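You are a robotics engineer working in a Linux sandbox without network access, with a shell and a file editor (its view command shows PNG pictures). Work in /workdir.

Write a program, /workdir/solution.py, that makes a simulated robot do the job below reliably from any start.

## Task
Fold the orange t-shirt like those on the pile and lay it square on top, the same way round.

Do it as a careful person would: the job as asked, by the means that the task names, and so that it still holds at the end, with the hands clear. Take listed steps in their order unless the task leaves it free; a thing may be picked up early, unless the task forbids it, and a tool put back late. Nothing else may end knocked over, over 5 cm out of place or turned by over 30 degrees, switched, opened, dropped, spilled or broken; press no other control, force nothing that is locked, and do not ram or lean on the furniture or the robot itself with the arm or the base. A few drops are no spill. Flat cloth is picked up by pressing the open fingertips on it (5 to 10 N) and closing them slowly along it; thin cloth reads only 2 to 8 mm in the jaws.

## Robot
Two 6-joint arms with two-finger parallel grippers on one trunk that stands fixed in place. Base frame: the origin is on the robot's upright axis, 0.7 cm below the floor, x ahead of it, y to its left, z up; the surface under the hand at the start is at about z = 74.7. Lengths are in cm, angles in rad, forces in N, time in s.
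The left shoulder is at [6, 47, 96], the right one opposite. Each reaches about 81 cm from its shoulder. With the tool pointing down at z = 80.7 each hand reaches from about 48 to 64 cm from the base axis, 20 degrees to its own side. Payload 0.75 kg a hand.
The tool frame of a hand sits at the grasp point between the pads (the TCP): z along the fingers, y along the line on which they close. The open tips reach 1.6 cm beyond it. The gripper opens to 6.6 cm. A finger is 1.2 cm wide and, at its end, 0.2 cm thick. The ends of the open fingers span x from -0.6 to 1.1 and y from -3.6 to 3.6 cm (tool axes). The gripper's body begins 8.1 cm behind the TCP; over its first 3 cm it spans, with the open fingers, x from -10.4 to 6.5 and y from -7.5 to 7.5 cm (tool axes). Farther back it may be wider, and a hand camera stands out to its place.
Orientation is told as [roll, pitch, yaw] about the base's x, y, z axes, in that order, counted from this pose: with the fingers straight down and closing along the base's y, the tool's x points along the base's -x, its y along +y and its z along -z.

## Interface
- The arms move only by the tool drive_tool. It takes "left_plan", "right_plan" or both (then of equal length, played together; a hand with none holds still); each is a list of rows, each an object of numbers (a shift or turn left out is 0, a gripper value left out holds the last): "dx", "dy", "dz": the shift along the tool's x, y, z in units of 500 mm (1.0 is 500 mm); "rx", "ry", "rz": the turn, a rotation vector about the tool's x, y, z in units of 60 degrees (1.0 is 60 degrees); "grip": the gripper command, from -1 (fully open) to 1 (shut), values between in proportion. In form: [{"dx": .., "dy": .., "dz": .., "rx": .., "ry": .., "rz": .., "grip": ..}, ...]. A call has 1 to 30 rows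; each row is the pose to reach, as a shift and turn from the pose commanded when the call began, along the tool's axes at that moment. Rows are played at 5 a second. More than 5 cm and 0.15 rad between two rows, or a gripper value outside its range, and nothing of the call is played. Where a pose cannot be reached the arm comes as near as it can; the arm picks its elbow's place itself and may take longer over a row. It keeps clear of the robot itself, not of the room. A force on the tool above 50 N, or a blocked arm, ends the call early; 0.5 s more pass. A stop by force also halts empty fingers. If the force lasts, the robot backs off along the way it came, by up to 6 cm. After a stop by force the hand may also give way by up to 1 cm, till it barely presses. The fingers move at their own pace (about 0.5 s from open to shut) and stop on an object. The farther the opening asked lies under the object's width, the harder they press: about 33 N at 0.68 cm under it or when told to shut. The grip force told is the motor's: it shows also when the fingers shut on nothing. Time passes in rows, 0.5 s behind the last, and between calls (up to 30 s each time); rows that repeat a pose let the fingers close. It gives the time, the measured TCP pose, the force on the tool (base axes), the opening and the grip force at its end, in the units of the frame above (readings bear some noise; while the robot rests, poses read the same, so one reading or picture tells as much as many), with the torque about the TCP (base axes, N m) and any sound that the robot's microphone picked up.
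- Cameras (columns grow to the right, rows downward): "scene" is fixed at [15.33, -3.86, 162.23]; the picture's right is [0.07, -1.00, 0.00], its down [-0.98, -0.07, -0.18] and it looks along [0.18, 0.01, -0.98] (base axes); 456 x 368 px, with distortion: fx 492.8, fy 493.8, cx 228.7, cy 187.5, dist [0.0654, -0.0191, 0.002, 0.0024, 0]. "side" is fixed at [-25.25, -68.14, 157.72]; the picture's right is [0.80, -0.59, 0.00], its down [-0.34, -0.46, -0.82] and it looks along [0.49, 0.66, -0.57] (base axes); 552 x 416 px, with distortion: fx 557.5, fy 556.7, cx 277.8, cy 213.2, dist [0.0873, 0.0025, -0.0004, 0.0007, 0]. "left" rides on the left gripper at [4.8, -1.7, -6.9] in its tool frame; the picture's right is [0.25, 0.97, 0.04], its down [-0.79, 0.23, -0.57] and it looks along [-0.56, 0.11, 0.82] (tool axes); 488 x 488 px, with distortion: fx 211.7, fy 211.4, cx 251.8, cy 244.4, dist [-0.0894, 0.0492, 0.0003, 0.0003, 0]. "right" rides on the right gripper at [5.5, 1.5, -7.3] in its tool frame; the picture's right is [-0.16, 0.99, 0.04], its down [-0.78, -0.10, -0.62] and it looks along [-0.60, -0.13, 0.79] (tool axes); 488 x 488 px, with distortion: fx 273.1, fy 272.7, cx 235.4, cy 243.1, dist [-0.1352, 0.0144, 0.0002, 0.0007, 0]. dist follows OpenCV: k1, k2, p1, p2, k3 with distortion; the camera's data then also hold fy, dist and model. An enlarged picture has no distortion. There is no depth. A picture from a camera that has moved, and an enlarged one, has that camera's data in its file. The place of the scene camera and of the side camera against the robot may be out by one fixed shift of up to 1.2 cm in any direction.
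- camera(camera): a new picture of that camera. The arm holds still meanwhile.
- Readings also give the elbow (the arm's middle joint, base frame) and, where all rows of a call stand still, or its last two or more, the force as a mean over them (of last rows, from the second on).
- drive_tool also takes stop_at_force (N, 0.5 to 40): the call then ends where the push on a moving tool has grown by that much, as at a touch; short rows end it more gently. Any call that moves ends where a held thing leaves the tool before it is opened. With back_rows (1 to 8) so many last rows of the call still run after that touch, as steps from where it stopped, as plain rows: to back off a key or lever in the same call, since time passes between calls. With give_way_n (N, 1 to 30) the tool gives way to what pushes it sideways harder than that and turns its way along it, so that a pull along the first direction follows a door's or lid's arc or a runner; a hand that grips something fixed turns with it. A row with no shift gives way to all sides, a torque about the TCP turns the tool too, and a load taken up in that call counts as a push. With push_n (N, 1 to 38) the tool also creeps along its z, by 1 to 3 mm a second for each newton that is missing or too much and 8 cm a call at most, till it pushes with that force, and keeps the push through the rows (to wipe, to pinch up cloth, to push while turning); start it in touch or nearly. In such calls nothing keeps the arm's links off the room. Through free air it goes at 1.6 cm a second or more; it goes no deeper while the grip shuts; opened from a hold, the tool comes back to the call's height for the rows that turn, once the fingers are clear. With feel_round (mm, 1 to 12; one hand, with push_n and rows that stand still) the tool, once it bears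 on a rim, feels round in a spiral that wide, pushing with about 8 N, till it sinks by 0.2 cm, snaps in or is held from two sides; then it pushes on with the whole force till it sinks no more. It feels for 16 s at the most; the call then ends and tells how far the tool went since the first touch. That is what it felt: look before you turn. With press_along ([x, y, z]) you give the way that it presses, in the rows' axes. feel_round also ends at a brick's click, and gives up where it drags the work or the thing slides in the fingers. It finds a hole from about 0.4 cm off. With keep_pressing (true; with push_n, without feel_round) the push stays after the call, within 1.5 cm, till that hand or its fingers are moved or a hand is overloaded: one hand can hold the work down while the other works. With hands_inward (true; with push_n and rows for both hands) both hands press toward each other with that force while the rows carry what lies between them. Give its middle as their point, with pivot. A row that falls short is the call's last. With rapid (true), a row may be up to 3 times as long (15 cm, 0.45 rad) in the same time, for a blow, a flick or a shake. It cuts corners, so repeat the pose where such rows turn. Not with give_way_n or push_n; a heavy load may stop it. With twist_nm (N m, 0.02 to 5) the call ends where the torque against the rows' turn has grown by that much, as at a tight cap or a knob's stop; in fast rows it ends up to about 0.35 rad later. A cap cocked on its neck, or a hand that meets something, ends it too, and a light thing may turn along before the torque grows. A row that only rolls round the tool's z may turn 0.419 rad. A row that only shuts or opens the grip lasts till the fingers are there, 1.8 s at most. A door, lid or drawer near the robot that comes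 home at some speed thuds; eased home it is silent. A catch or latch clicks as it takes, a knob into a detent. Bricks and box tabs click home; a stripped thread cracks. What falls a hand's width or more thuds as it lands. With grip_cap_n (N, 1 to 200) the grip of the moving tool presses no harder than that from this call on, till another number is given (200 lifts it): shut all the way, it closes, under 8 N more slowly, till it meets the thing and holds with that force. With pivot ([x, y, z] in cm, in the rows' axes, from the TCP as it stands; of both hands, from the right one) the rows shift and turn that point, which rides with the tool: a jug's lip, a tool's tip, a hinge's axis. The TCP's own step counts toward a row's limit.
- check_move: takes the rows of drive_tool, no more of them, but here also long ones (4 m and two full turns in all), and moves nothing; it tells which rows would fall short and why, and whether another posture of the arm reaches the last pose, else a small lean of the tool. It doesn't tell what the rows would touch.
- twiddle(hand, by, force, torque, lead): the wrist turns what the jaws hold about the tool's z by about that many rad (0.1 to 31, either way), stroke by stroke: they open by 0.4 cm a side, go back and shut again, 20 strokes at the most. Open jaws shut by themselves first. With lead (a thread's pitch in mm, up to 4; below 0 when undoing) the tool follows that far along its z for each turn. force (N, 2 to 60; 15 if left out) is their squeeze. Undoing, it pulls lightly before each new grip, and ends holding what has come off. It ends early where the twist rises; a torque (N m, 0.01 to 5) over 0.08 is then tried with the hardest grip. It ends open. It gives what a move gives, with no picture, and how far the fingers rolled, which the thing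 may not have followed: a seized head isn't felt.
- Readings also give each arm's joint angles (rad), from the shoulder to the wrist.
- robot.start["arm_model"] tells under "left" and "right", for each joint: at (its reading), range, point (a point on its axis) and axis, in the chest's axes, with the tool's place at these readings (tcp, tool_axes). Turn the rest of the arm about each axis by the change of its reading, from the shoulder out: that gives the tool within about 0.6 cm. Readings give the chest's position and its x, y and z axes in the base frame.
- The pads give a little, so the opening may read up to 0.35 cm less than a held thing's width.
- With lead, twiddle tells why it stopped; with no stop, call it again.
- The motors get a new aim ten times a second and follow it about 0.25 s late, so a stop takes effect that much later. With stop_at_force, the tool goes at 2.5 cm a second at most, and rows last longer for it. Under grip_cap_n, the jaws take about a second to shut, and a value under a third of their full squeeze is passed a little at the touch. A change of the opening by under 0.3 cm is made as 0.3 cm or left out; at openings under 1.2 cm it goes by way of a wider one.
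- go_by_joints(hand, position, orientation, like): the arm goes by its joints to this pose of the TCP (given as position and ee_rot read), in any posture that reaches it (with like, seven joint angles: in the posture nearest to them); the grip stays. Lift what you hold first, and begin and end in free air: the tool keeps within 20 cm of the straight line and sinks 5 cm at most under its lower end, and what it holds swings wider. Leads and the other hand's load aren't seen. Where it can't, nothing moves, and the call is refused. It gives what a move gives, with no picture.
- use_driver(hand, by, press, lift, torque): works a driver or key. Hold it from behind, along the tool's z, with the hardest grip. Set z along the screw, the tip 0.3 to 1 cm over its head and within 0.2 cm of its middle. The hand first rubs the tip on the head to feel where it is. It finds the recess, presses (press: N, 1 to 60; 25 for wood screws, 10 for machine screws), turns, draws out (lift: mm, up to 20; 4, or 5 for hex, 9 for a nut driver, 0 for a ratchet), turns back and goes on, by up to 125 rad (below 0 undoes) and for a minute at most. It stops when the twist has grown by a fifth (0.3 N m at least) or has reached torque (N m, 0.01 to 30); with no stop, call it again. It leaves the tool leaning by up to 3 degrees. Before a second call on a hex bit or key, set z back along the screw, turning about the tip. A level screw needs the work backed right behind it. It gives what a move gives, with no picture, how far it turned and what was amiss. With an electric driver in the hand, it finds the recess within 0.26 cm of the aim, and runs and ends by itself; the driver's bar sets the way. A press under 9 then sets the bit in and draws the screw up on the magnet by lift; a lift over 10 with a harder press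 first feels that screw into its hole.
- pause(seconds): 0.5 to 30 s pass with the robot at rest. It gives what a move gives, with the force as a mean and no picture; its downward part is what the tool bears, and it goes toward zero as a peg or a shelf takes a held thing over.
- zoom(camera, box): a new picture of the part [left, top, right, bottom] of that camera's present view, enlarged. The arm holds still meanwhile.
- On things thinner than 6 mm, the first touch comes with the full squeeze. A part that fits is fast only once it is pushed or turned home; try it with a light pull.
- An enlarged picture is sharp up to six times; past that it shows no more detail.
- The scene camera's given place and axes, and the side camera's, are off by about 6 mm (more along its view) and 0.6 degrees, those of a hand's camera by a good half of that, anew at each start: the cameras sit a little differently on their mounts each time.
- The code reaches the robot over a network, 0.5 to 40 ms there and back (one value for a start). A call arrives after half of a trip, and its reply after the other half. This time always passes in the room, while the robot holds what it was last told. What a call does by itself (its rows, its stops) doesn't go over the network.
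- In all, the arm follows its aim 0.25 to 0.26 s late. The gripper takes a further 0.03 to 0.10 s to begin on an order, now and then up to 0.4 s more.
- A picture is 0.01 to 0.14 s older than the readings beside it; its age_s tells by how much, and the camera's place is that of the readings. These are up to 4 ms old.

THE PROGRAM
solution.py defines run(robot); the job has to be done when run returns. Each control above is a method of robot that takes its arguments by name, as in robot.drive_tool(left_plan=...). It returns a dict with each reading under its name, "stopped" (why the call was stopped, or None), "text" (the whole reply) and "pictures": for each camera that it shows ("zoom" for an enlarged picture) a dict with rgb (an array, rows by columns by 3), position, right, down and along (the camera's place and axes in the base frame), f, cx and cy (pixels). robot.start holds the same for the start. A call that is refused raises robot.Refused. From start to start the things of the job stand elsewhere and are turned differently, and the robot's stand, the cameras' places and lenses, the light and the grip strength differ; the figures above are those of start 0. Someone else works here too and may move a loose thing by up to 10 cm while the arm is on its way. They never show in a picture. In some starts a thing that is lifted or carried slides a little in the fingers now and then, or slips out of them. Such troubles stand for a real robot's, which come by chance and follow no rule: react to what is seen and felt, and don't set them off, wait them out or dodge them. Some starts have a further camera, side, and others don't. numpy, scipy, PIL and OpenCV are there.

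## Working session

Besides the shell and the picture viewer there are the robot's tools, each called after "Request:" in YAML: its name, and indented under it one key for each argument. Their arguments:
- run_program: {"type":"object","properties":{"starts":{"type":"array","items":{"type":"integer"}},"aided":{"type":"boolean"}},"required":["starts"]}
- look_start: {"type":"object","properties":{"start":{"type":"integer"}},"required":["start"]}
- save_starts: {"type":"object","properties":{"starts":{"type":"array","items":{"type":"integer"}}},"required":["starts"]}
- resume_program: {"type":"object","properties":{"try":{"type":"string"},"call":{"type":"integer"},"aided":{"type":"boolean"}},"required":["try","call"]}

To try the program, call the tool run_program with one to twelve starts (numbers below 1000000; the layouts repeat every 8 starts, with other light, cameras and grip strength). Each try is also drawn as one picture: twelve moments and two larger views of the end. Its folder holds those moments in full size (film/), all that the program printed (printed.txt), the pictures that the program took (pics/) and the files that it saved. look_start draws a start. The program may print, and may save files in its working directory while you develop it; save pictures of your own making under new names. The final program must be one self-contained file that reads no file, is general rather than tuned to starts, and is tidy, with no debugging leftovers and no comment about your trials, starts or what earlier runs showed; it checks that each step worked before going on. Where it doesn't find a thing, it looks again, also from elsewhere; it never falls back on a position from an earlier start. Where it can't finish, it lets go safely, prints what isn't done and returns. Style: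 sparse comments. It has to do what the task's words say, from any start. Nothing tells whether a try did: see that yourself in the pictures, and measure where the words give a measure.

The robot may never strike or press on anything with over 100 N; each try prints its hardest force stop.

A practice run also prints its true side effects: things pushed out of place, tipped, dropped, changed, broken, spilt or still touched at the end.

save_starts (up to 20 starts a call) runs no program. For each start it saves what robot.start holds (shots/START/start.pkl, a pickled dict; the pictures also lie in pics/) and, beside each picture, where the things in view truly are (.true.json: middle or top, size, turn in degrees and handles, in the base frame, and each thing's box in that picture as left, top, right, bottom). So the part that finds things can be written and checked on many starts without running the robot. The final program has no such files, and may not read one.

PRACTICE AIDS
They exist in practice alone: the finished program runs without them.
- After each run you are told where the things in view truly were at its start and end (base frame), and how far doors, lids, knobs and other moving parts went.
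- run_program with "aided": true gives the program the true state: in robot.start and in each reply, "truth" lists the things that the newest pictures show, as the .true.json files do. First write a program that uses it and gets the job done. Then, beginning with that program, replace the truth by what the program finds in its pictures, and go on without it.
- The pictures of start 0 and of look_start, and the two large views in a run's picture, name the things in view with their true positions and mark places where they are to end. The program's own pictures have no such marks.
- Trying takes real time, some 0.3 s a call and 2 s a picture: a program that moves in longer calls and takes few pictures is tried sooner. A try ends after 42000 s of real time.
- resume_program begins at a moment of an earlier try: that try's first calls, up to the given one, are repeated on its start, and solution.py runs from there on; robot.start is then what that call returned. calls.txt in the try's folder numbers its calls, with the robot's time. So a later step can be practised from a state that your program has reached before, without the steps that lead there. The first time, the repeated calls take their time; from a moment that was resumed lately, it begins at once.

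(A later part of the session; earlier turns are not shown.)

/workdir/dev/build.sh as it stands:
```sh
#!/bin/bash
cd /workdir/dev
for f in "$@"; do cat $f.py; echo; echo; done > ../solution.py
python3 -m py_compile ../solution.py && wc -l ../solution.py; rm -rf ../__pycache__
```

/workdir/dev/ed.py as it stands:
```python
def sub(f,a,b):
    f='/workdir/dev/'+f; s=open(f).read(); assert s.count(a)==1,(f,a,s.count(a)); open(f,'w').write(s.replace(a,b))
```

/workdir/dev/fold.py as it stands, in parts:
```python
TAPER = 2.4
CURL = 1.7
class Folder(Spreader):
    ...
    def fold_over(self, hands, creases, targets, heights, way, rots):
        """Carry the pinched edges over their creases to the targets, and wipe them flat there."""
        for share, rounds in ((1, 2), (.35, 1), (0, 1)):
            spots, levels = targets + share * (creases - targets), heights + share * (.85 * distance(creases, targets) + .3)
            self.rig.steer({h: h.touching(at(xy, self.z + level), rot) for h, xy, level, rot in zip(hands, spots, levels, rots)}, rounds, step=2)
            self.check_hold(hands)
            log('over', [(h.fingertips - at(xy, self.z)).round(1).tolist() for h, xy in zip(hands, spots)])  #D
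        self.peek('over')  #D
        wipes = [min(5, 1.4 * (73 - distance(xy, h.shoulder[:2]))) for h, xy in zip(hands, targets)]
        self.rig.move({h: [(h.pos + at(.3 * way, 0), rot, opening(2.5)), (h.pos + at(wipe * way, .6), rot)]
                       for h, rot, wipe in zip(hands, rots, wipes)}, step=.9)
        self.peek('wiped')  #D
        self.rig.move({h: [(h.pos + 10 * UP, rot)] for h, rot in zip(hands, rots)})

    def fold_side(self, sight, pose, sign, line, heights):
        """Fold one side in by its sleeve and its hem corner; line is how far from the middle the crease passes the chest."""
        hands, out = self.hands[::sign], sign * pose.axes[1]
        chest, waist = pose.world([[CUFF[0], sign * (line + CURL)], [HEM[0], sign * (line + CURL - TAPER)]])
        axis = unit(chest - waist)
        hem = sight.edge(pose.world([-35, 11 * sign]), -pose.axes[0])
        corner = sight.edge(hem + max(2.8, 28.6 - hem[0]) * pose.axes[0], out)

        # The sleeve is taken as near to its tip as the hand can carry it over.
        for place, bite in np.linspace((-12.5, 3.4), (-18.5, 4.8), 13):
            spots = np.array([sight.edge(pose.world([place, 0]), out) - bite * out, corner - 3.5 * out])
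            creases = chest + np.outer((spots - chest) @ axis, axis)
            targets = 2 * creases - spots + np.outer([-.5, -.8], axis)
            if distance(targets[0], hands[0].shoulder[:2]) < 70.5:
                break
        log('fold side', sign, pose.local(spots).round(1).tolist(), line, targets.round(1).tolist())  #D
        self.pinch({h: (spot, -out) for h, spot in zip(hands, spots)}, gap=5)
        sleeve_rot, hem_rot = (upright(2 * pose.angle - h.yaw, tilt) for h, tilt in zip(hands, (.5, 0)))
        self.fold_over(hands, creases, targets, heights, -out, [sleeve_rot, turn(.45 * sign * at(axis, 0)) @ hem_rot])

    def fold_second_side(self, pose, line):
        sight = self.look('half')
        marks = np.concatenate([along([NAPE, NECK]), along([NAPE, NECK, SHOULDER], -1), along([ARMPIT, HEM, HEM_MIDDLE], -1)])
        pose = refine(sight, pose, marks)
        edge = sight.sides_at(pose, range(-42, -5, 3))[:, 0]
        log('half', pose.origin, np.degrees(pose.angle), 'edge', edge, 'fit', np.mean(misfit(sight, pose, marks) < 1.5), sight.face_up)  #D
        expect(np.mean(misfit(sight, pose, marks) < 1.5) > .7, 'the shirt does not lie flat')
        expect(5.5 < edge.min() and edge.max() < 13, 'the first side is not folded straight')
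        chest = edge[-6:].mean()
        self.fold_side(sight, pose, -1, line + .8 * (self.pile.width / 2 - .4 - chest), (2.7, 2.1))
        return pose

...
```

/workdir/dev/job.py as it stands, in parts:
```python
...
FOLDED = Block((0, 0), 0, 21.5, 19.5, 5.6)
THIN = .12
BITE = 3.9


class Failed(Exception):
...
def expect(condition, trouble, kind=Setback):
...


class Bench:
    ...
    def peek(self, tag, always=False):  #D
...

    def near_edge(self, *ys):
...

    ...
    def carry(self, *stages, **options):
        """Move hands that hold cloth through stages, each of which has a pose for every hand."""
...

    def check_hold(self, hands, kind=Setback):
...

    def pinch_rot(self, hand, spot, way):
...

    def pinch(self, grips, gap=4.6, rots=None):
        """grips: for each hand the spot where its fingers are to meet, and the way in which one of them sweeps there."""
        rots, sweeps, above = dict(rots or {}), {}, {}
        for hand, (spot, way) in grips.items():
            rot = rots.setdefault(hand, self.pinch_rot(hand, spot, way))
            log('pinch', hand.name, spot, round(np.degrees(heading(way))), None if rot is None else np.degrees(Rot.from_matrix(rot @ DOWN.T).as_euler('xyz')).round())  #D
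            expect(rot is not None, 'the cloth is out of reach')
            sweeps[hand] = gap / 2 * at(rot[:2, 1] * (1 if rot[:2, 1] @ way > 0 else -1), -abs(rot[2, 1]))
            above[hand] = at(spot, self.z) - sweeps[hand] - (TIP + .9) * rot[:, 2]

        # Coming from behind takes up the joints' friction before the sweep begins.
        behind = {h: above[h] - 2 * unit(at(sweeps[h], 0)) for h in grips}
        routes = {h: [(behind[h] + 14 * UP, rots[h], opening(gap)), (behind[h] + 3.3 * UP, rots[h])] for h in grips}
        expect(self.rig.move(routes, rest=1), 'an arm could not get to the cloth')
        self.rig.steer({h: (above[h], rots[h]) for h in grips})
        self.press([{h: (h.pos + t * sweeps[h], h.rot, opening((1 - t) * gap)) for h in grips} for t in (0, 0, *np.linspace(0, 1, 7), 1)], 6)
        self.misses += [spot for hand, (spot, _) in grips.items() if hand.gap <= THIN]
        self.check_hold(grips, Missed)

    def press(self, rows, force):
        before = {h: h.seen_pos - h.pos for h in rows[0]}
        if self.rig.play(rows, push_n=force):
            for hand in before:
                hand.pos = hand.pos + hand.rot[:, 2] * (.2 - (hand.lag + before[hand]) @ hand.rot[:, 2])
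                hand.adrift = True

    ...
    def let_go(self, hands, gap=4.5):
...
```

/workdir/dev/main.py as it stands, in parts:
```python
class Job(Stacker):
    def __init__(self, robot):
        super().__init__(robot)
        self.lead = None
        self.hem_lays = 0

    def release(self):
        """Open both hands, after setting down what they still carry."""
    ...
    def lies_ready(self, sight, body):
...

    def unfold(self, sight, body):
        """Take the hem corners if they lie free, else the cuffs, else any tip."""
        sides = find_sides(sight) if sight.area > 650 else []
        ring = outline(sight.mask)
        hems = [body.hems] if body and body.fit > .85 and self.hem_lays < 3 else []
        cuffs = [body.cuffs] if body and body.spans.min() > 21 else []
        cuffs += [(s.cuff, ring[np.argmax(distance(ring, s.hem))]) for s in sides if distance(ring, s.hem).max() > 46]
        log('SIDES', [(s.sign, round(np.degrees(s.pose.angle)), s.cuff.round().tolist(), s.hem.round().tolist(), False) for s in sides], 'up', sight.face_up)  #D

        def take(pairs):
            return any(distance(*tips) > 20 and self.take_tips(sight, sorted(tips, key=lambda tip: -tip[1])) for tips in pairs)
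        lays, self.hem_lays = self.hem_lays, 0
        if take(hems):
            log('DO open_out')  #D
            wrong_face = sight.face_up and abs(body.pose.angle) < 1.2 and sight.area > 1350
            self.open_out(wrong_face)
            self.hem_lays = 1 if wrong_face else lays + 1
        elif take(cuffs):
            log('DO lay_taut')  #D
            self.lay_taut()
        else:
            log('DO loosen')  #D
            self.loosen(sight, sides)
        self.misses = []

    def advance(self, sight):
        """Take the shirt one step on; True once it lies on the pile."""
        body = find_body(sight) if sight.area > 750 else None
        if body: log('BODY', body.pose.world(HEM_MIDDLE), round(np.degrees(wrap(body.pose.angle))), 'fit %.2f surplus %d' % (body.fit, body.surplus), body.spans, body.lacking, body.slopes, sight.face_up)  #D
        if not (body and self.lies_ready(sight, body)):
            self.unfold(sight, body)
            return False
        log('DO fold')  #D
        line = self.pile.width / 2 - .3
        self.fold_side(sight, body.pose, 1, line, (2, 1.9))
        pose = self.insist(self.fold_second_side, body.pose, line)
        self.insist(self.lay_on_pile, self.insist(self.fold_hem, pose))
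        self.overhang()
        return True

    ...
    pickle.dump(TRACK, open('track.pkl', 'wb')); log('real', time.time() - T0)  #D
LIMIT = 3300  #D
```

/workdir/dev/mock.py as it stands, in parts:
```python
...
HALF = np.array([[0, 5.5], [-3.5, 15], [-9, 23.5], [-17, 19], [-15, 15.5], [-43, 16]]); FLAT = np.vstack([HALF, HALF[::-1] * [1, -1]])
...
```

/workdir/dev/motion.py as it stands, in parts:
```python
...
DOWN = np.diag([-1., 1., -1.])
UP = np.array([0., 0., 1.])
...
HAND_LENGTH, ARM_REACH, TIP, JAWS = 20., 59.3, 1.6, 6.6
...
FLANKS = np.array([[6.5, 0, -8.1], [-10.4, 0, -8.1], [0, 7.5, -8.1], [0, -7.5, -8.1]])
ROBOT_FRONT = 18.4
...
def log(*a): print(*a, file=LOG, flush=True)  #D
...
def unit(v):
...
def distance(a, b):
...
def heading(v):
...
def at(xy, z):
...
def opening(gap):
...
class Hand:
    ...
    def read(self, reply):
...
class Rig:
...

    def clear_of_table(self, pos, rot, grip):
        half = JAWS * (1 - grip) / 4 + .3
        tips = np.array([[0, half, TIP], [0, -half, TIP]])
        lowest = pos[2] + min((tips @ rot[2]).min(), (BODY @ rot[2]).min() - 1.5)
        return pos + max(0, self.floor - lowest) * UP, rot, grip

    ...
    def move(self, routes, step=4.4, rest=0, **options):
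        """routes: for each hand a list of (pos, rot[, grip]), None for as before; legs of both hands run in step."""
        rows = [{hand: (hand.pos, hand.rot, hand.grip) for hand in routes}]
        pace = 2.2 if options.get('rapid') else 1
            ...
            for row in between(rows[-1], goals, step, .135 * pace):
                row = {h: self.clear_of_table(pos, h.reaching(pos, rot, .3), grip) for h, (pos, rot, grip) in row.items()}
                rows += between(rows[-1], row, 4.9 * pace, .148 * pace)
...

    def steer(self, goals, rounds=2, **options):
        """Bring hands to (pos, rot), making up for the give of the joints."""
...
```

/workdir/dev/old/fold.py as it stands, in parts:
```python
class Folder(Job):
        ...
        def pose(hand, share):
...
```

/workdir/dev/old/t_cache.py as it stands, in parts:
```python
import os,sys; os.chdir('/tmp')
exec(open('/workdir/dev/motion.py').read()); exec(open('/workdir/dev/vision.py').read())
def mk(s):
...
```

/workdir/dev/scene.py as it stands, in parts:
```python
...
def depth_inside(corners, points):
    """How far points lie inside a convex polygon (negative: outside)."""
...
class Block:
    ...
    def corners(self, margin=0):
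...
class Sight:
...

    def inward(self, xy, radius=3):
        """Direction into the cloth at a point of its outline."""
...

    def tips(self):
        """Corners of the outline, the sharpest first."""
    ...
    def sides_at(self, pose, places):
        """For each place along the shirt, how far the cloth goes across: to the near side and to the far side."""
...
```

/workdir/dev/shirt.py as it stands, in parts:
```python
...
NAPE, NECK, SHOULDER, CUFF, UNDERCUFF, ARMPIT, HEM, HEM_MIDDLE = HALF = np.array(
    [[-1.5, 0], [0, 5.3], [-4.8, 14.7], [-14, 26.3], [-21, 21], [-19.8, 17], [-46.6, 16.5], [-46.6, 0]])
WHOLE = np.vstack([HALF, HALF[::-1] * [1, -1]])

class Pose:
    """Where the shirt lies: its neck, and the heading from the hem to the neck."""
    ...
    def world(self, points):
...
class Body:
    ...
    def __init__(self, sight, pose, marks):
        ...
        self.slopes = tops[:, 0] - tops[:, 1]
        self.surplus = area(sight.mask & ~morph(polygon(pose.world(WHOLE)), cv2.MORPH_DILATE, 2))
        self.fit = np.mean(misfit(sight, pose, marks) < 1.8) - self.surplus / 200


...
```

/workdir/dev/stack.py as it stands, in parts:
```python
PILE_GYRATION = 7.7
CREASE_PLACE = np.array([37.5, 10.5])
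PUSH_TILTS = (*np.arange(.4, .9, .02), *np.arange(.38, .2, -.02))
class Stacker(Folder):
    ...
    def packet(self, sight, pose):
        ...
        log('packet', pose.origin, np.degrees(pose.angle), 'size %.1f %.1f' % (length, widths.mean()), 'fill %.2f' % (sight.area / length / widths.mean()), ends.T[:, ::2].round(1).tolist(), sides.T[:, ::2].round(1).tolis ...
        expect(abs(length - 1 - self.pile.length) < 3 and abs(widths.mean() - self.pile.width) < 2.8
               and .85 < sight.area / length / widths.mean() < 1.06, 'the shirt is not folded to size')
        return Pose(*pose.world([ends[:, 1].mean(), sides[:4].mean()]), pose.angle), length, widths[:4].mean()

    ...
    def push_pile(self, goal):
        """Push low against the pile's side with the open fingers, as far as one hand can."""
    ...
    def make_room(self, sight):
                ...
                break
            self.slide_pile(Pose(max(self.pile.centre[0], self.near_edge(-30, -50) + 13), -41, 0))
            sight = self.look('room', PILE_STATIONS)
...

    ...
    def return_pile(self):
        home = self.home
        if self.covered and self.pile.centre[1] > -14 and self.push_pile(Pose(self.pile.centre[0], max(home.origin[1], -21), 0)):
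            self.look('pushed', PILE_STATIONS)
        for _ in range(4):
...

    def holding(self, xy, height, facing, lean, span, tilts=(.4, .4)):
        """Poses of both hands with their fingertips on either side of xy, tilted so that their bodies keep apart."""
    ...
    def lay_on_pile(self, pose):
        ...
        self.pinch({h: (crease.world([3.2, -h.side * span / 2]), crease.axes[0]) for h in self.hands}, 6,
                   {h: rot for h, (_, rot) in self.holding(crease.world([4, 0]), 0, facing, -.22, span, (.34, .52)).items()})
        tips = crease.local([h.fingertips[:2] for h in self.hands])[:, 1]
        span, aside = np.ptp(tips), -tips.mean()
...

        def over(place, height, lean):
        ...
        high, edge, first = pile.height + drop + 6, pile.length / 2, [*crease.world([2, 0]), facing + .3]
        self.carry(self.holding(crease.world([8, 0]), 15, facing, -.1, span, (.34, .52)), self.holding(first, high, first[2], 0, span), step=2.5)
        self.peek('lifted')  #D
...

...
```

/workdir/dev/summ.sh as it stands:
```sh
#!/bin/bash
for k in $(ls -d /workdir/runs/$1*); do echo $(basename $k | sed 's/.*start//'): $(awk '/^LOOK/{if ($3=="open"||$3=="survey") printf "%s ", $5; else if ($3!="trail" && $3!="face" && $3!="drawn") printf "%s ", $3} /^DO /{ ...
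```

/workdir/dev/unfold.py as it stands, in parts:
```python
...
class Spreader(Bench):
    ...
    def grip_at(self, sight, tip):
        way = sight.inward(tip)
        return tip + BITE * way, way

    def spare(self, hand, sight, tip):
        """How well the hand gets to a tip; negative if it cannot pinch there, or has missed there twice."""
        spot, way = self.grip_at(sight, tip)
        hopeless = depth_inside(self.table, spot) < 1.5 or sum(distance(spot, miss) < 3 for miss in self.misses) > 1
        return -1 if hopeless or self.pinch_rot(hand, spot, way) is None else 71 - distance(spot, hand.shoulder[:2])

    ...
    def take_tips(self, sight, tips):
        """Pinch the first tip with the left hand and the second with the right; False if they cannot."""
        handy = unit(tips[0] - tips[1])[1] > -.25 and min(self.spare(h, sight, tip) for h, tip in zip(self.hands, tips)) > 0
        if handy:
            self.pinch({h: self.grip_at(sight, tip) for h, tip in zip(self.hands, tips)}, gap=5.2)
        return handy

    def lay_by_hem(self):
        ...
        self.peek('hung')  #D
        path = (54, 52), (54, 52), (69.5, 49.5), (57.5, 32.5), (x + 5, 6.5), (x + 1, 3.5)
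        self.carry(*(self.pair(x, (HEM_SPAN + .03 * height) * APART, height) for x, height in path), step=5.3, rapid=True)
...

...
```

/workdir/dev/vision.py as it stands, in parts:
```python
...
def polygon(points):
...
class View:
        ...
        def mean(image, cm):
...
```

View /workdir/m.png

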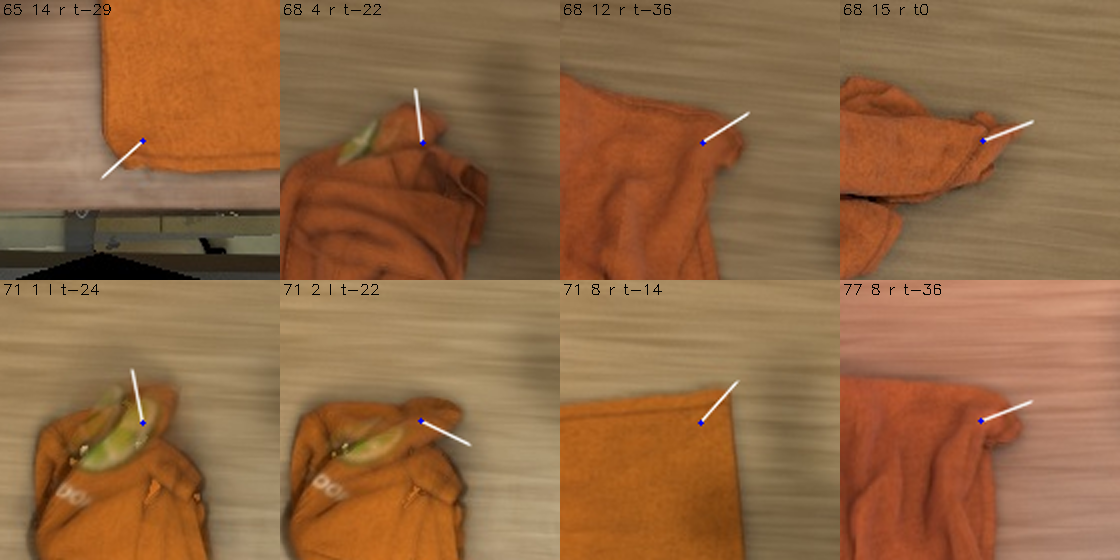

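```bash
cd /workdir/dev; python3 - <<'F'
from ed import sub
sub('motion.py','''    def clear_of_table(self, pos, rot, grip):
''','''    def kept_clear(self, pos, rot, grip):
        """The row, moved off the table and off the robot's front."""
''')
sub('motion.py',"        return pos + max(0, self.floor - lowest) * UP, rot, grip","        return pos + np.maximum(0, [ROBOT_FRONT - pos[0] - (FLANKS @ rot[0]).min(), 0, self.floor - lowest]), rot, grip")
sub('motion.py',"self.clear_of_table(","self.kept_clear(")
s=open('job.py').read(); a=s.index('    def pinch(self'); b=s.index('    def press(self')
s=s[:a]+'''    def pinch(self, grips, gap=4.6, rots=None, tries=2):
        """grips: for each hand the spot where its fingers are to meet, and the way in which one of them sweeps there."""
        rots, sweeps, above = dict(rots or {}), {}, {}
        for hand, (spot, way) in grips.items():
            rot = rots.setdefault(hand, self.pinch_rot(hand, spot, way))
            log('pinch', hand.name, spot, round(np.degrees(heading(way))), None if rot is None else np.degrees(Rot.from_matrix(rot @ DOWN.T).as_euler('xyz')).round())  #D
            expect(rot is not None, 'the cloth is out of reach')
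            sweeps[hand] = gap / 2 * at(rot[:2, 1] * (1 if rot[:2, 1] @ way > 0 else -1), -abs(rot[2, 1]))
            above[hand] = at(spot, self.z) - sweeps[hand] - (TIP + .9) * rot[:, 2]

        # Coming from behind takes up the joints' friction before the sweep begins.
        behind = {h: above[h] - 2 * unit(at(sweeps[h], 0)) for h in grips}
        routes = {h: [(behind[h] + 14 * UP, rots[h], opening(gap)), (behind[h] + 3.3 * UP, rots[h])] for h in grips}
        self.misses += [spot for spot, _ in grips.values()]
        expect(self.rig.move(routes, rest=1), 'an arm could not get to the cloth')
        self.rig.steer({h: (above[h], rots[h]) for h in grips})
        self.press([{h: (h.pos + t * sweeps[h], h.rot, opening((1 - t) * gap)) for h in grips} for t in (0, 0, *np.linspace(0, 1, 7), 1)], 6)
        empty = {h: (spot + 1.6 * way, way) for h, (spot, way) in grips.items() if h.gap <= THIN}
        self.misses[-len(grips):] = [grips[h][0] for h in empty]
        if empty and tries > 1:
            self.let_go(empty)
            self.pinch(empty, gap, rots, tries - 1)
        self.check_hold(grips, Missed)

'''+s[b:]
open('job.py','w').write(s)
sub('job.py',"THIN = .12","THIN = .1")
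sub('job.py',"BITE = 3.9\n","BITE = 3.9\nimport os, re; VAR = int(np.random.default_rng().integers(1000)); log('VAR', VAR, os.getcwd())  #D\n")
sub('unfold.py','''        way = sight.inward(tip)
''','''        way = sight.inward(tip, 5)
''')
sub('unfold.py','''        hopeless = depth_inside(self.table, spot) < 1.5 or sum(distance(spot, miss) < 3 for miss in self.misses) > 1
''','''        hopeless = (depth_inside(self.table, spot) < 1.5 or depth_inside(self.pile.corners(), [spot, spot - 5 * way]).max() > -4.5
                    or sum(distance(spot, miss) < 3.5 for miss in self.misses) > 2)
''')
sub('unfold.py',"or has missed there twice.","or has kept missing there.")
sub('unfold.py','''        handy = unit(tips[0] - tips[1])[1] > -.25 and min(self.spare(h, sight, tip) for h, tip in zip(self.hands, tips)) > 0
        if handy:
            self.pinch({h: self.grip_at(sight, tip) for h, tip in zip(self.hands, tips)}, gap=5.2)
        return handy
''','''        ahead, abreast = unit(tips[0] - tips[1])
        if abreast < -.25 or min(self.spare(h, sight, tip) for h, tip in zip(self.hands, tips)) < 0:
            return False
        grips = {h: self.grip_at(sight, tip) for h, tip in zip(self.hands, tips)}
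        if abreast < .35:
            near = self.right if ahead > 0 else self.left
            self.pinch({near: grips.pop(near)}, gap=5.2)
            self.carry({near: (near.pos + [1, 8 * near.side, 5], None)})
        self.pinch(grips, gap=5.2)
        return True
''')
sub('unfold.py',"path = (54, 52), (54, 52), (69.5, 49.5), (57.5, 32.5)","path = (54, 52), (54, 52), (69.5, 49.5), *[(69.5, 49.5)] * (1 + VAR % 2), (57.5, 32.5)")
sub('scene.py',"def inward(self, xy, radius=3):","def inward(self, xy, radius):")
sub('shirt.py',"WHOLE = np.vstack([HALF, HALF[::-1] * [1, -1]])","ROOM = np.array([[0, 27], [-22, 27], [-22, 17], HEM])")
sub('shirt.py',"polygon(pose.world(WHOLE))","polygon(pose.world([*ROOM, *ROOM[::-1] * [1, -1]]))")
sub('stack.py',"self.near_edge(-30, -50) + 13), -41, 0))","self.near_edge(-30, -50) + 13), -43, 0))")
sub('stack.py',"CREASE_PLACE = np.array([37.5, 10.5])","CREASE_PLACE = np.array([37.5, 13])")
sub('fold.py',"TAPER = 2.4","TAPER = 3.5")
sub('fold.py','''        # The sleeve is taken as near to its tip as the hand can carry it over.
        for place, bite in np.linspace((-12.5, 3.4), (-18.5, 4.8), 13):
            spots = np.array([sight.edge(pose.world([place, 0]), out) - bite * out, corner - 3.5 * out])
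            creases = chest + np.outer((spots - chest) @ axis, axis)
            targets = 2 * creases - spots + np.outer([-.5, -.8], axis)
            if distance(targets[0], hands[0].shoulder[:2]) < 70.5:
                break
''','''        # The sleeve is taken as near to the shoulder as the hand can carry it over.
        places = np.arange(-9.5, -19, -.5)
        edges = sign * sight.sides_at(pose, places)[:, int(sign < 0)]
        for place, edge in zip(places, edges):
            spots = np.array([pose.world([place, sign * min(edge - 3.4, 20.5)]), corner - 3.5 * out])
            creases = chest + np.outer((spots - chest) @ axis, axis)
            targets = 2 * creases - spots + np.outer([-.5, -.8], axis)
            if edge > edges.max() - 3 and distance(targets[0], hands[0].shoulder[:2]) < 72:
                break
''')
sub('fold.py',"1.4 * (73 - distance","1.4 * (73.5 - distance")
sub('fold.py',"line + .8 * (self.pile.width / 2 - .4 - chest)","line + .7 * (line + .3 - chest)")
sub('main.py',"line = self.pile.width / 2 - .3","line, self.fresh = self.pile.width / 2 - 1.1, False")
sub('main.py',"        self.hem_lays = 0\n\n","        self.hem_lays, self.fresh = 0, True\n\n")
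sub('main.py',"        self.misses = []\n","        self.misses, self.fresh = [], True\n")
sub('main.py',"if not (body and self.lies_ready(sight, body)):","if not (body and self.fresh and self.lies_ready(sight, body)):")
sub('main.py',"LIMIT = 3300","LIMIT = 4200")
sub('stack.py','''abs(widths.mean() - self.pile.width) < 2.8
''','''abs(widths.mean() - self.pile.width) < 3.5
''')
sub('stack.py','''{h: rot for h, (_, rot) in self.holding(crease.world([4, 0]), 0, facing, -.22, span, (.34, .52)).items()})
''','''{h: rot for h, (_, rot) in self.holding(crease.world([3, 0]), 0, facing, -.26, span, (.3, .56)).items()}, tries=1)
        self.carry({h: (h.pos + at(crease.axes[0], 6), None) for h in self.hands}, step=1.5)
        self.peek('lifted')  #D
''')
sub('stack.py',"-.1, span, (.34, .52))","-.1, span, (.3, .56))")
F
grep -n "inward\|WHOLE" *.py | grep -v '^exp'; ./build.sh motion vision scene shirt job unfold fold stack main; time python3 t_full.py 25; grep -E '^(SETBACK|FAILED|DONE|DO |fold side|Trace|pinch)' /tmp/mock/log.txt | tail -32
```

```text
scene.py:163:    def inward(self, xy, radius):
t_body.py:10:        im=d['im']; line(im,b.pose.world(WHOLE),(255,255,255)); [dot(im,p,(0,255,0),3) for p in b.cuffs+b.hems]
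unfold.py:10:        way = sight.inward(tip, 5)
1449 ../solution.py
layout 2
layout 5
Not done: the pile is not back in its place
pinch right [ 56.81 -19.06] 92 [0. 0. 2.]
pinch left [ 29.74 -12.72] 92 [  0. -28. -40.]
pinch left [29.71  7.15] 2 [-6. 12. 84.]
pinch right [30.34 -6.33] 2 [  6.  12. -79.]
pinch left [43.14 15.46] 89 [ -16.  -17. -176.]
pinch right [30.04 15.69] 89 [ 21. -31. -12.]
DONE
DO loosen
pinch left [42.99  3.12] 48 [  0.   0. -42.]
DO loosen
pinch right [40.11 -1.71] 86 [ 0.  0. -4.]
pinch left [40.11  1.71] -86 [0. 0. 4.]
pinch left [31.44 24.16] -62 [ 0.  0. 28.]
pinch right [ 57.27 -10.68] 136 [  0. -14.  46.]
DO lay_taut
pinch left [58.07 13.62] -134 [  0. -10. -44.]
pinch right [ 58.13 -13.56] 133 [  0. -10.  43.]
DO open_out
pinch left [29.98 -2.06] 45 [  0.   0. -45.]
pinch right [53.91 -1.97] 134 [  0. -21.  44.]
DO fold
fold side 1 [[-11.5, 19.8], [-43.9, 13.1]] 8.489110636922817 [[62.9, 2.9], [29.6, 1.3]]
pinch left [60.72 21.4 ] -88 [ 0. -5.  2.]
pinch right [28.61 13.42] -88 [  0. -28.  43.]
fold side -1 [[-17.5, -20.3], [-43.8, -13.0]] 7.9564880827687885 [[57.3, 3.0], [29.8, 0.4]]
pinch right [ 56.33 -18.88] 92 [0. 0. 2.]
pinch left [ 29.75 -12.66] 92 [  0. -28. -40.]
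pinch left [29.75  7.14] 2 [-7. 12. 84.]
pinch right [30.39 -6.45] 2 [  7.  12. -79.]
pinch left [43.14 15.46] 89 [ -16.  -17. -176.]
pinch right [30.04 15.69] 89 [ 21. -31. -12.]
FAILED the pile is not back in its place
real	1m41.630s
user	2m21.642s
sys	0m0.997s
```

```bash
cd /workdir/dev; tac /tmp/mock/log.txt | awk '/^overhang/{exit} 1' | tac | grep -v '^  [lr]' | cut -c1-200
```

```text
push [40.84 -6.49] 0 to [ 40.84 -19.67] 0 fingers [-0.    9.63] -90 10 [10, -1]
follow 0.9766309639727361 21.40397823907242 19.30614425093578 5.795945078280317
pile [ 40.8  -19.64] 0 [21.48 19.27  5.61]
LOOK 24 pushed area 0 [] [49, 39, 0] 0.5 real 101
 slabs []
push [ 40.8  -19.64] 0 to [ 53.78 -19.67] -2 fingers [-10.74   0.02] 0 10 [-1, -1]
home [ 53.78 -19.67] -1.94101085716911
FAILED the pile is not back in its place
real 101.2060317993164
```

```bash
cd /workdir/dev; python3 - <<'F'
from ed import sub
sub('stack.py','''        if self.covered and self.pile.centre[1] > -14 and self.push_pile(Pose(self.pile.centre[0], max(home.origin[1], -21), 0)):
''','''        x, y = self.pile.centre
        if self.covered and y > -14 and self.push_pile(Pose(np.clip(home.origin[0], x, x + 2.5), max(home.origin[1], -21), 0)):
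''')
F
./build.sh motion vision scene shirt job unfold fold stack main; python3 t_full.py 5; tail -3 /tmp/mock/log.txt
```

```text
1450 ../solution.py
layout 5
home [ 53.78 -19.67] -1.94101085716911
DONE
real 55.143643856048584
```

Request:
run_program:
  starts: [80,81,82,83,84,85,86,87,88,89,91,95]
  aided: true

```text
start 80: the program ran to its end; ended at 836 s after 844 calls; force stops 0; side effects: tee pile was pushed out of place; picture: runs/041_start80/film.png
truly, at the start (base frame, cm): orange t-shirt middle [36.0, -4.8, 77.7], its own corners (two of the hem, then the upper outer ends) [[29.8, -14.2, 75.1], [33.1, -11.2, 75.5], [38.4, -14.7, 74.8], [31.3, 5.5, 74.8]], the middle of its top edge [42.5, -12.8, 74.9], 20% lying open; folded orange t-shirt middle [49.4, -36.4, 79.6]
truly, at the end (base frame, cm): orange t-shirt middle [42.3, 7.5, 76.7], its own corners (two of the hem, then the upper outer ends) [[38.7, 26.7, 75.2], [42.1, 17.0, 77.2], [37.9, -9.3, 74.8], [46.2, 4.5, 74.8]], the middle of its top edge [46.7, -2.0, 75.4], 34% lying open; folded orange t-shirt middle [49.4, -42.4, 79.4]; folded orange t-shirt middle [49.6, -42.4, 77.4]; folded orange t-shirt middle [50.2, -41.4, 75.6]
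Not done: out of time

start 81: the program ran to its end; ended at 830 s after 851 calls; force stops 0; side effects: tee pile was pushed out of place; picture: runs/041_start81/film.png
truly, at the start (base frame, cm): orange t-shirt middle [43.9, 1.9, 77.3], its own corners (two of the hem, then the upper outer ends) [[42.5, -13.1, 75.9], [45.7, -8.1, 75.0], [44.4, -4.9, 74.8], [36.4, 12.9, 74.8]], the middle of its top edge [54.6, 3.9, 75.9], 23% lying open; folded orange t-shirt middle [48.4, -26.4, 79.7]; folded orange t-shirt middle [48.0, -26.9, 77.6]; folded orange t-shirt middle [48.8, -26.6, 75.7]
truly, at the end (base frame, cm): orange t-shirt middle [37.5, 25.7, 76.0], its own corners (two of the hem, then the upper outer ends) [[35.6, 31.8, 77.2], [35.9, 34.1, 75.4], [33.5, 27.3, 76.1], [40.4, 30.0, 77.1]], the middle of its top edge [35.8, 37.9, 75.0], 27% lying open
Not done: out of time

start 82: the program ran to its end; ended at 767 s after 797 calls; force stops 0; side effects: tee pile was pushed out of place; picture: runs/041_start82/film.png
truly, at the start (base frame, cm): orange t-shirt middle [48.5, 8.8, 76.8], its own corners (two of the hem, then the upper outer ends) [[40.3, 12.6, 73.9], [44.9, 7.4, 73.8], [47.3, 2.6, 73.8], [38.9, 19.5, 73.8]], the middle of its top edge [59.2, 7.5, 75.0], 19% lying open; folded orange t-shirt middle [41.8, -33.2, 78.6]; folded orange t-shirt middle [42.1, -33.7, 76.6]; folded orange t-shirt middle [42.1, -32.9, 74.7]
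truly, at the end (base frame, cm): orange t-shirt middle [51.1, 1.4, 74.2], its own corners (two of the hem, then the upper outer ends) [[30.2, -13.4, 76.2], [29.1, 12.8, 75.9], [57.7, 17.5, 73.8], [67.3, -18.1, 74.8]], the middle of its top edge [72.5, 2.5, 73.9], 84% lying open; folded orange t-shirt middle [42.5, -42.8, 78.3]; folded orange t-shirt middle [42.8, -42.7, 76.3]; folded orange t-shirt middle [43.4, -41.6, 74.6]
Not done: out of time

start 83: the program ran to its end; ended at 496 s after 529 calls; force stops 0; side effects: none; picture: runs/041_start83/film.png
truly, at the start (base frame, cm): orange t-shirt middle [43.2, -4.4, 77.4], its own corners (two of the hem, then the upper outer ends) [[35.9, -6.6, 74.2], [41.8, -4.7, 75.2], [45.5, -12.7, 74.1], [37.5, 5.4, 74.1]], the middle of its top edge [54.5, -9.6, 74.7], 17% lying open; folded orange t-shirt middle [47.0, -44.6, 78.9]; folded orange t-shirt middle [46.4, -44.7, 76.9]; folded orange t-shirt middle [47.1, -45.1, 74.9]
truly, at the end (base frame, cm): orange t-shirt middle [46.5, -43.5, 80.8], its own corners (two of the hem, then the upper outer ends) [[52.5, -49.7, 80.8], [40.3, -55.9, 79.3], [37.8, -50.7, 80.2], [47.6, -47.6, 80.6]], the middle of its top edge [48.4, -56.7, 79.7], 31% lying open; folded orange t-shirt middle [47.2, -44.0, 78.4]; folded orange t-shirt middle [46.8, -44.8, 76.5]; folded orange t-shirt middle [47.6, -45.5, 74.8]

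start 84: the program ran to its end; ended at 788 s after 814 calls; force stops 0; side effects: none; picture: runs/041_start84/film.png
truly, at the start (base frame, cm): orange t-shirt middle [45.6, -8.2, 76.7], its own corners (two of the hem, then the upper outer ends) [[37.5, -8.3, 74.1], [39.8, -16.2, 74.3], [44.5, -17.0, 74.0], [40.2, 1.5, 74.0]], the middle of its top edge [56.4, -9.7, 75.2], 20% lying open; folded orange t-shirt middle [38.6, -38.0, 78.9]; folded orange t-shirt middle [39.0, -38.4, 76.8]; folded orange t-shirt middle [38.9, -37.6, 74.9]
truly, at the end (base frame, cm): orange t-shirt middle [36.4, -37.7, 80.1], its own corners (two of the hem, then the upper outer ends) [[32.7, -23.3, 76.8], [47.6, -36.0, 80.0], [48.4, -41.5, 77.5], [30.4, -27.9, 75.5]], the middle of its top edge [47.1, -30.1, 77.5], 33% lying open; folded orange t-shirt middle [35.2, -37.7, 78.3]; folded orange t-shirt middle [35.7, -37.8, 76.4]; folded orange t-shirt middle [35.6, -36.8, 74.7]

start 85: the program ran to its end; ended at 775 s after 831 calls; force stops 0; side effects: none; picture: runs/041_start85/film.png
truly, at the start (base frame, cm): orange t-shirt middle [46.9, 9.9, 76.9], its own corners (two of the hem, then the upper outer ends) [[41.6, 13.6, 74.0], [47.7, 13.1, 75.9], [52.2, 4.0, 73.9], [41.3, 17.0, 73.9]], the middle of its top edge [58.8, 10.7, 74.0], 20% lying open; folded orange t-shirt middle [53.8, -19.7, 78.7]; folded orange t-shirt middle [53.7, -20.3, 76.7]; folded orange t-shirt middle [54.3, -19.7, 74.8]
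truly, at the end (base frame, cm): orange t-shirt middle [54.9, -17.9, 80.1], its own corners (two of the hem, then the upper outer ends) [[63.6, -12.5, 80.8], [64.2, -19.3, 80.3], [61.7, -28.1, 74.3], [56.4, -13.8, 80.9]], the middle of its top edge [66.7, -15.2, 79.4], 31% lying open

start 86: the program ran to its end; ended at 837 s after 854 calls; force stops 0; side effects: none; picture: runs/041_start86/film.png
truly, at the start (base frame, cm): orange t-shirt middle [45.7, 2.9, 76.5], its own corners (two of the hem, then the upper outer ends) [[43.1, -0.5, 74.3], [47.3, -4.7, 78.2], [45.1, -8.5, 73.4], [38.2, 10.2, 73.4]], the middle of its top edge [55.0, 0.5, 74.3], 17% lying open; folded orange t-shirt middle [50.9, -34.5, 78.2]
truly, at the end (base frame, cm): orange t-shirt middle [49.0, -34.7, 79.7], its own corners (two of the hem, then the upper outer ends) [[58.0, -28.1, 79.4], [60.5, -43.7, 77.4], [56.7, -36.4, 79.8], [51.1, -25.0, 80.5]], the middle of its top edge [61.2, -27.4, 79.4], 28% lying open

start 87: the program ran to its end; ended at 779 s after 739 calls; force stops 0; side effects: none; picture: runs/041_start87/film.png
truly, at the start (base frame, cm): orange t-shirt middle [39.3, 1.6, 76.5], its own corners (two of the hem, then the upper outer ends) [[33.2, 1.2, 73.3], [40.7, -3.5, 73.6], [42.7, -4.0, 73.3], [35.6, 7.8, 73.3]], the middle of its top edge [49.4, -0.1, 73.3], 17% lying open; folded orange t-shirt middle [42.7, -45.1, 78.1]; folded orange t-shirt middle [42.9, -45.6, 76.1]; folded orange t-shirt middle [43.0, -44.8, 74.1]
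truly, at the end (base frame, cm): orange t-shirt middle [38.9, -0.6, 73.8], its own corners (two of the hem, then the upper outer ends) [[46.1, 3.9, 73.3], [28.4, 27.1, 73.5], [61.4, 11.3, 74.0], [28.3, -27.7, 74.5]], the middle of its top edge [51.5, -15.1, 73.3], 70% lying open; folded orange t-shirt middle [42.7, -45.1, 78.1]; folded orange t-shirt middle [42.9, -45.6, 76.1]; folded orange t-shirt middle [43.0, -44.8, 74.1]
Not done: out of time

start 88: the program ran to its end; ended at 766 s after 748 calls; force stops 0; side effects: tee pile was pushed out of place; picture: runs/041_start88/film.png
truly, at the start (base frame, cm): orange t-shirt middle [36.0, -4.8, 77.7], its own corners (two of the hem, then the upper outer ends) [[29.8, -14.2, 75.1], [33.1, -11.2, 75.5], [38.4, -14.7, 74.8], [31.3, 5.5, 74.8]], the middle of its top edge [42.5, -12.8, 74.9], 20% lying open; folded orange t-shirt middle [49.4, -36.4, 79.6]
truly, at the end (base frame, cm): orange t-shirt middle [41.5, -3.6, 75.2], its own corners (two of the hem, then the upper outer ends) [[61.7, -10.3, 74.9], [58.3, 20.0, 76.2], [27.9, 13.3, 76.6], [39.4, -21.8, 74.8]], the middle of its top edge [22.4, -12.5, 75.7], 80% lying open; folded orange t-shirt middle [49.5, -42.2, 79.3]; folded orange t-shirt middle [49.7, -42.2, 77.4]; folded orange t-shirt middle [50.2, -41.2, 75.6]
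Not done: out of time

start 89: the program ran to its end; ended at 511 s after 512 calls; force stops 0; side effects: tee pile was pushed out of place; tee pile was pushed out of place; tee pile was pushed out of place; picture: runs/041_start89/film.png
truly, at the start (base frame, cm): orange t-shirt middle [43.9, 1.9, 77.3], its own corners (two of the hem, then the upper outer ends) [[42.5, -13.1, 75.9], [45.7, -8.1, 75.0], [44.4, -4.9, 74.8], [36.4, 12.9, 74.8]], the middle of its top edge [54.6, 3.9, 75.9], 23% lying open; folded orange t-shirt middle [48.4, -26.4, 79.7]; folded orange t-shirt middle [48.0, -26.9, 77.6]; folded orange t-shirt middle [48.8, -26.7, 75.7]
truly, at the end (base frame, cm): orange t-shirt middle [43.6, -19.2, 81.0], its own corners (two of the hem, then the upper outer ends) [[55.5, -11.5, 77.1], [48.4, -28.4, 80.8], [48.2, -21.2, 80.2], [56.6, -10.5, 78.2]], the middle of its top edge [56.1, -26.2, 80.4], 33% lying open; folded orange t-shirt middle [44.1, -20.0, 79.1]; folded orange t-shirt middle [44.1, -20.1, 77.2]
Not done: the pile is not back in its place

start 91: the program ran to its end; ended at 928 s after 914 calls; force stops 0; side effects: none; picture: runs/041_start91/film.png
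truly, at the start (base frame, cm): orange t-shirt middle [43.2, -4.3, 77.4], its own corners (two of the hem, then the upper outer ends) [[35.9, -6.6, 74.2], [41.8, -4.7, 75.2], [45.5, -12.7, 74.1], [37.5, 5.4, 74.1]], the middle of its top edge [54.5, -9.6, 74.7], 17% lying open; folded orange t-shirt middle [47.0, -44.6, 78.9]; folded orange t-shirt middle [46.4, -44.6, 76.9]
truly, at the end (base frame, cm): orange t-shirt middle [45.6, -43.9, 80.7], its own corners (two of the hem, then the upper outer ends) [[55.4, -50.3, 80.8], [41.8, -53.2, 79.9], [35.3, -48.4, 79.8], [48.0, -51.6, 80.3]], the middle of its top edge [44.4, -56.1, 80.6], 30% lying open; folded orange t-shirt middle [46.3, -45.3, 78.4]; folded orange t-shirt middle [45.7, -45.8, 76.5]

start 95: the program ran to its end; ended at 840 s after 809 calls; force stops 0; side effects: tee pile was pushed out of place; tee pile was pushed out of place; tee pile was pushed out of place; picture: runs/041_start95/film.png
truly, at the start (base frame, cm): orange t-shirt middle [39.3, 1.6, 76.5], its own corners (two of the hem, then the upper outer ends) [[33.2, 1.2, 73.3], [40.7, -3.5, 73.6], [42.7, -4.0, 73.3], [35.6, 7.8, 73.3]], the middle of its top edge [49.4, -0.1, 73.3], 17% lying open; folded orange t-shirt middle [42.7, -45.1, 78.1]; folded orange t-shirt middle [42.9, -45.6, 76.1]; folded orange t-shirt middle [43.0, -44.8, 74.1]
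truly, at the end (base frame, cm): orange t-shirt middle [46.4, -20.6, 79.7], its own corners (two of the hem, then the upper outer ends) [[55.5, -12.6, 76.6], [52.3, -31.4, 77.0], [55.0, -23.6, 79.8], [55.4, -13.1, 78.7]], the middle of its top edge [55.7, -19.2, 76.8], 28% lying open; folded orange t-shirt middle [42.4, -20.1, 77.8]; folded orange t-shirt middle [42.4, -21.1, 75.8]
Not done: the pile is not back in its place
```

```bash
cd /workdir/dev; ./summ.sh 041 | sed 's/SETBACK //g' | cut -c1-520; grep -h ^VAR ../runs/041*/log.txt | cut -c1-40 | tr '\n' ' '; python3 raw2.py 300 4 $(for s in 83 84 85 86 89 91 95; do echo 041:$s:top:05; done)
```

```text
80: 306 room L 487 L 1134 L 1123 L 1232 H 1616 fold half [MISSED] half [MISSED] half strip [the sides are not folded to width] 1013 L 521 L 1280 H 1680 fold half [the first side is not folded straight] 1193 L 521 L 1062 C 1281 H 1714 fold half strip [the sides are not folded to width] 819 L 598 [FAILED out of time] 72min
81: 376 room L 631 L 1233 L 1113 C 1231 H across 1735 fold half strip packet packet [MISSED] packet [the shirt is not folded to size] 449 room L 393 L 1641 H 1715 fold half [MISSED] half strip packet packet [MISSED] packet [the shirt is not folded to size] 479 [FAILED out of time] 72min
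82: 327 room L 474 L 1423 H across [the hem corners do not lie free] 859 L [a hand has no hold of the cloth] 832 L 511 L 1003 L 1202 H 1604 fold half strip [the sides are not folded to width] 609 L 630 L 1068 C 1248 H 1583 H 1500 H 1470 C 1206 H 1578 H 1508 [FAILED out of time] 70min
83: 275 L 491 L 962 L 1242 C 1209 H 1642 fold half strip packet packet packet top pushed pushed pushed [DONE] 52min
84: 323 room L [a hand has no hold of the cloth] 337 L 623 L 965 L 1231 H across 1624 fold half [an arm could not get to the cloth] 1247 L 909 L 1281 H 1626 H 1621 fold half strip packet packet packet top pushed pushed pushed [DONE] 71min
85: 318 room L 561 L 1235 H [a hand has no hold of the cloth] 1605 H across 1702 fold half [the first side is not folded straight] 1146 L 1422 H 1697 fold half strip packet packet packet [MISSED] packet packet packet packet [MISSED] packet packet packet top pushed pushed [DONE] 64min
86: 273 room L 476 L 1074 C 1246 H across 1644 fold [a hand has no hold of the cloth] 1529 H 1576 fold [a hand has no hold of the cloth] 1497 H 1663 fold [a hand has no hold of the cloth] 1559 L 724 L 1060 L 1266 H 1516 fold half strip packet packet packet top pushed pushed [DONE] 75min
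87: 256 L 535 L 850 C 954 L [a hand has no hold of the cloth] 942 L 1087 L 1219 C 1253 H across 1686 fold half [the first side is not folded straight] 1162 L 452 L 1567 H 1805 fold half [MISSED] half [MISSED] half [a hand has no hold of the cloth] 1179 L 622 L 1278 [FAILED out of time] 72min
88: 306 room L 534 L 948 C 1206 H across 1619 fold half [the first side is not folded straight] 1092 L 458 L 1230 L 1053 C 1220 H across 1638 fold half strip [the sides are not folded to width] 882 L 608 L 1325 C 1077 C 1474 [FAILED out of time] 71min
89: 373 room L 749 L 944 L 1325 L 1191 H 1725 fold half strip packet packet top pushed pushed [FAILED the pile is not back in its place] 52min
91: 275 L 448 L 1210 C 1270 H across 1637 fold half [the first side is not folded straight] 1344 L 501 L [an arm could not follow] 495 L 523 L 1063 L [a hand has no hold of the cloth] 454 L 556 L 1151 C 1258 H across 1642 fold half strip packet packet packet top pushed pushed [DONE] 80min
95: 260 L 433 L 989 L 1083 L 937 L 1128 C 1257 H 1612 H 1602 fold half [an arm could not get to the cloth] 1205 L 531 L 1210 C 1260 H across 1617 fold half strip packet packet top pushed [FAILED the pile is not back in its place] 76min
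VAR 733 /workdir/runs/041_start80 VAR 608 /workdir/runs/041_start81 VAR 266 /workdir/runs/041_start82 VAR 47 /workdir/runs/041_start83 VAR 132 /workdir/runs/041_start84 VAR 463 /workdir/runs/041_start85 VAR 31 /workdir/runs/041_start86 VAR 912 /workdir/runs/041_start87 VAR 332 /workdir/runs/041_start88 VAR 638 /workdir/runs/041_start89 VAR 344 /workdir/runs/041_start91 VAR 385 /workdir/runs/041_start95 
```

View /workdir/m.png

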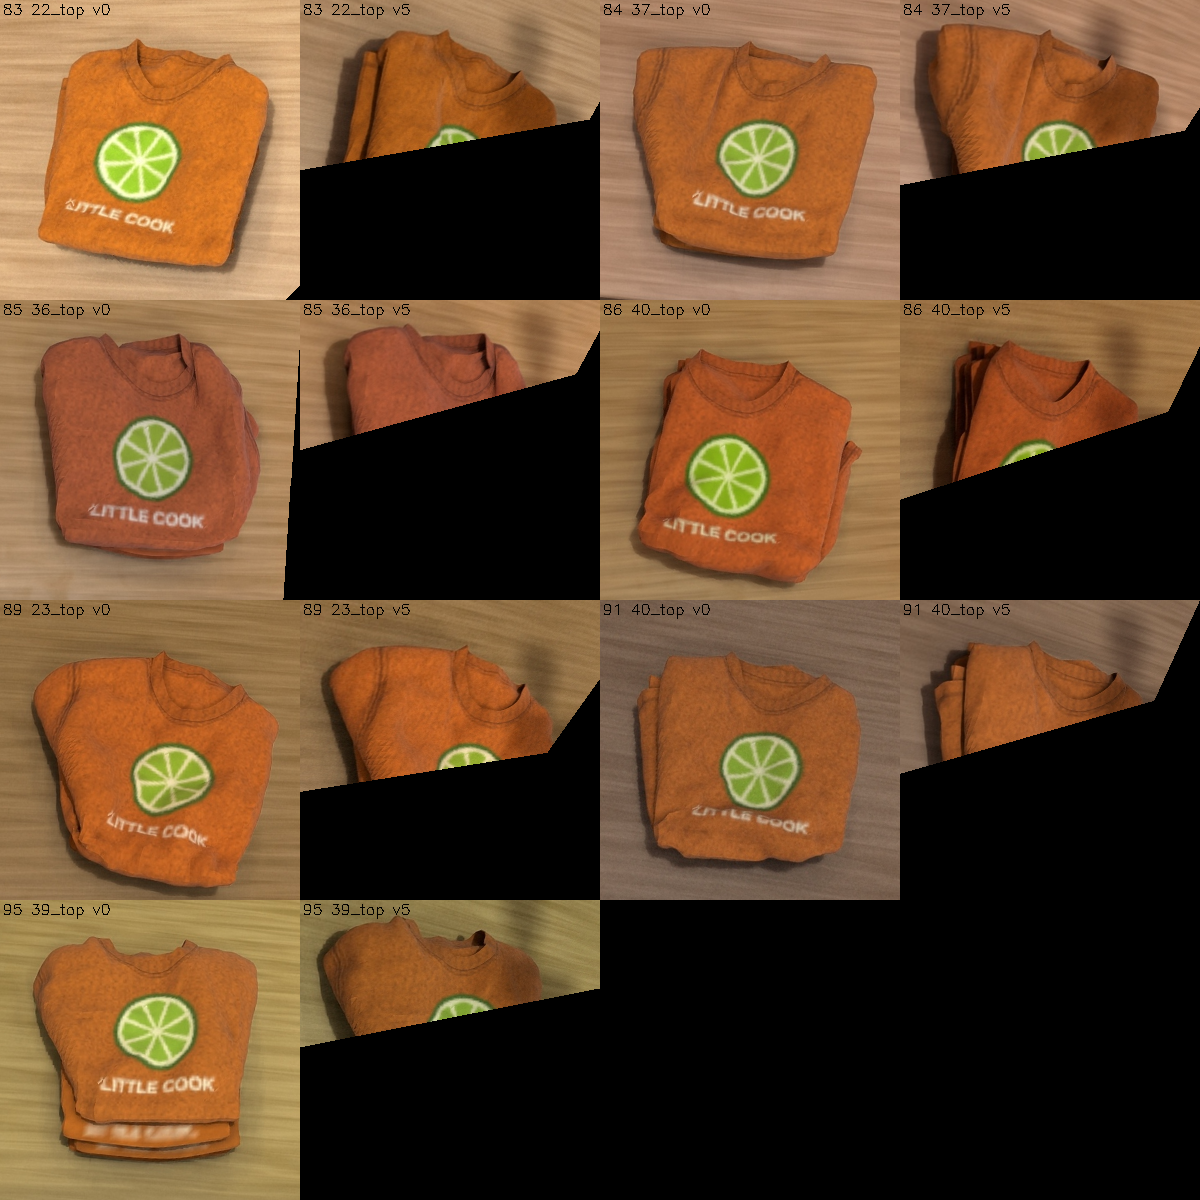

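```bash
cd /workdir/dev; A=$(for k in ../runs/041_*; do s=${k##*start}; awk -v s=$s '/^DO fold/{o=n; h=0; t=0; f=1} /^LOOK/{n=$2; if (f&&$3=="half"&&!h) h=n; else if (f&&$3!="half") {printf "041:%s:%s 041:%s:%s 041:%s:%s ", s,o,s,(h?h:n),s,n; f=0}}' $k/log.txt; done); BOX=78,22,25,-25 python3 show.py .56 9 $A
```

```text
72
```

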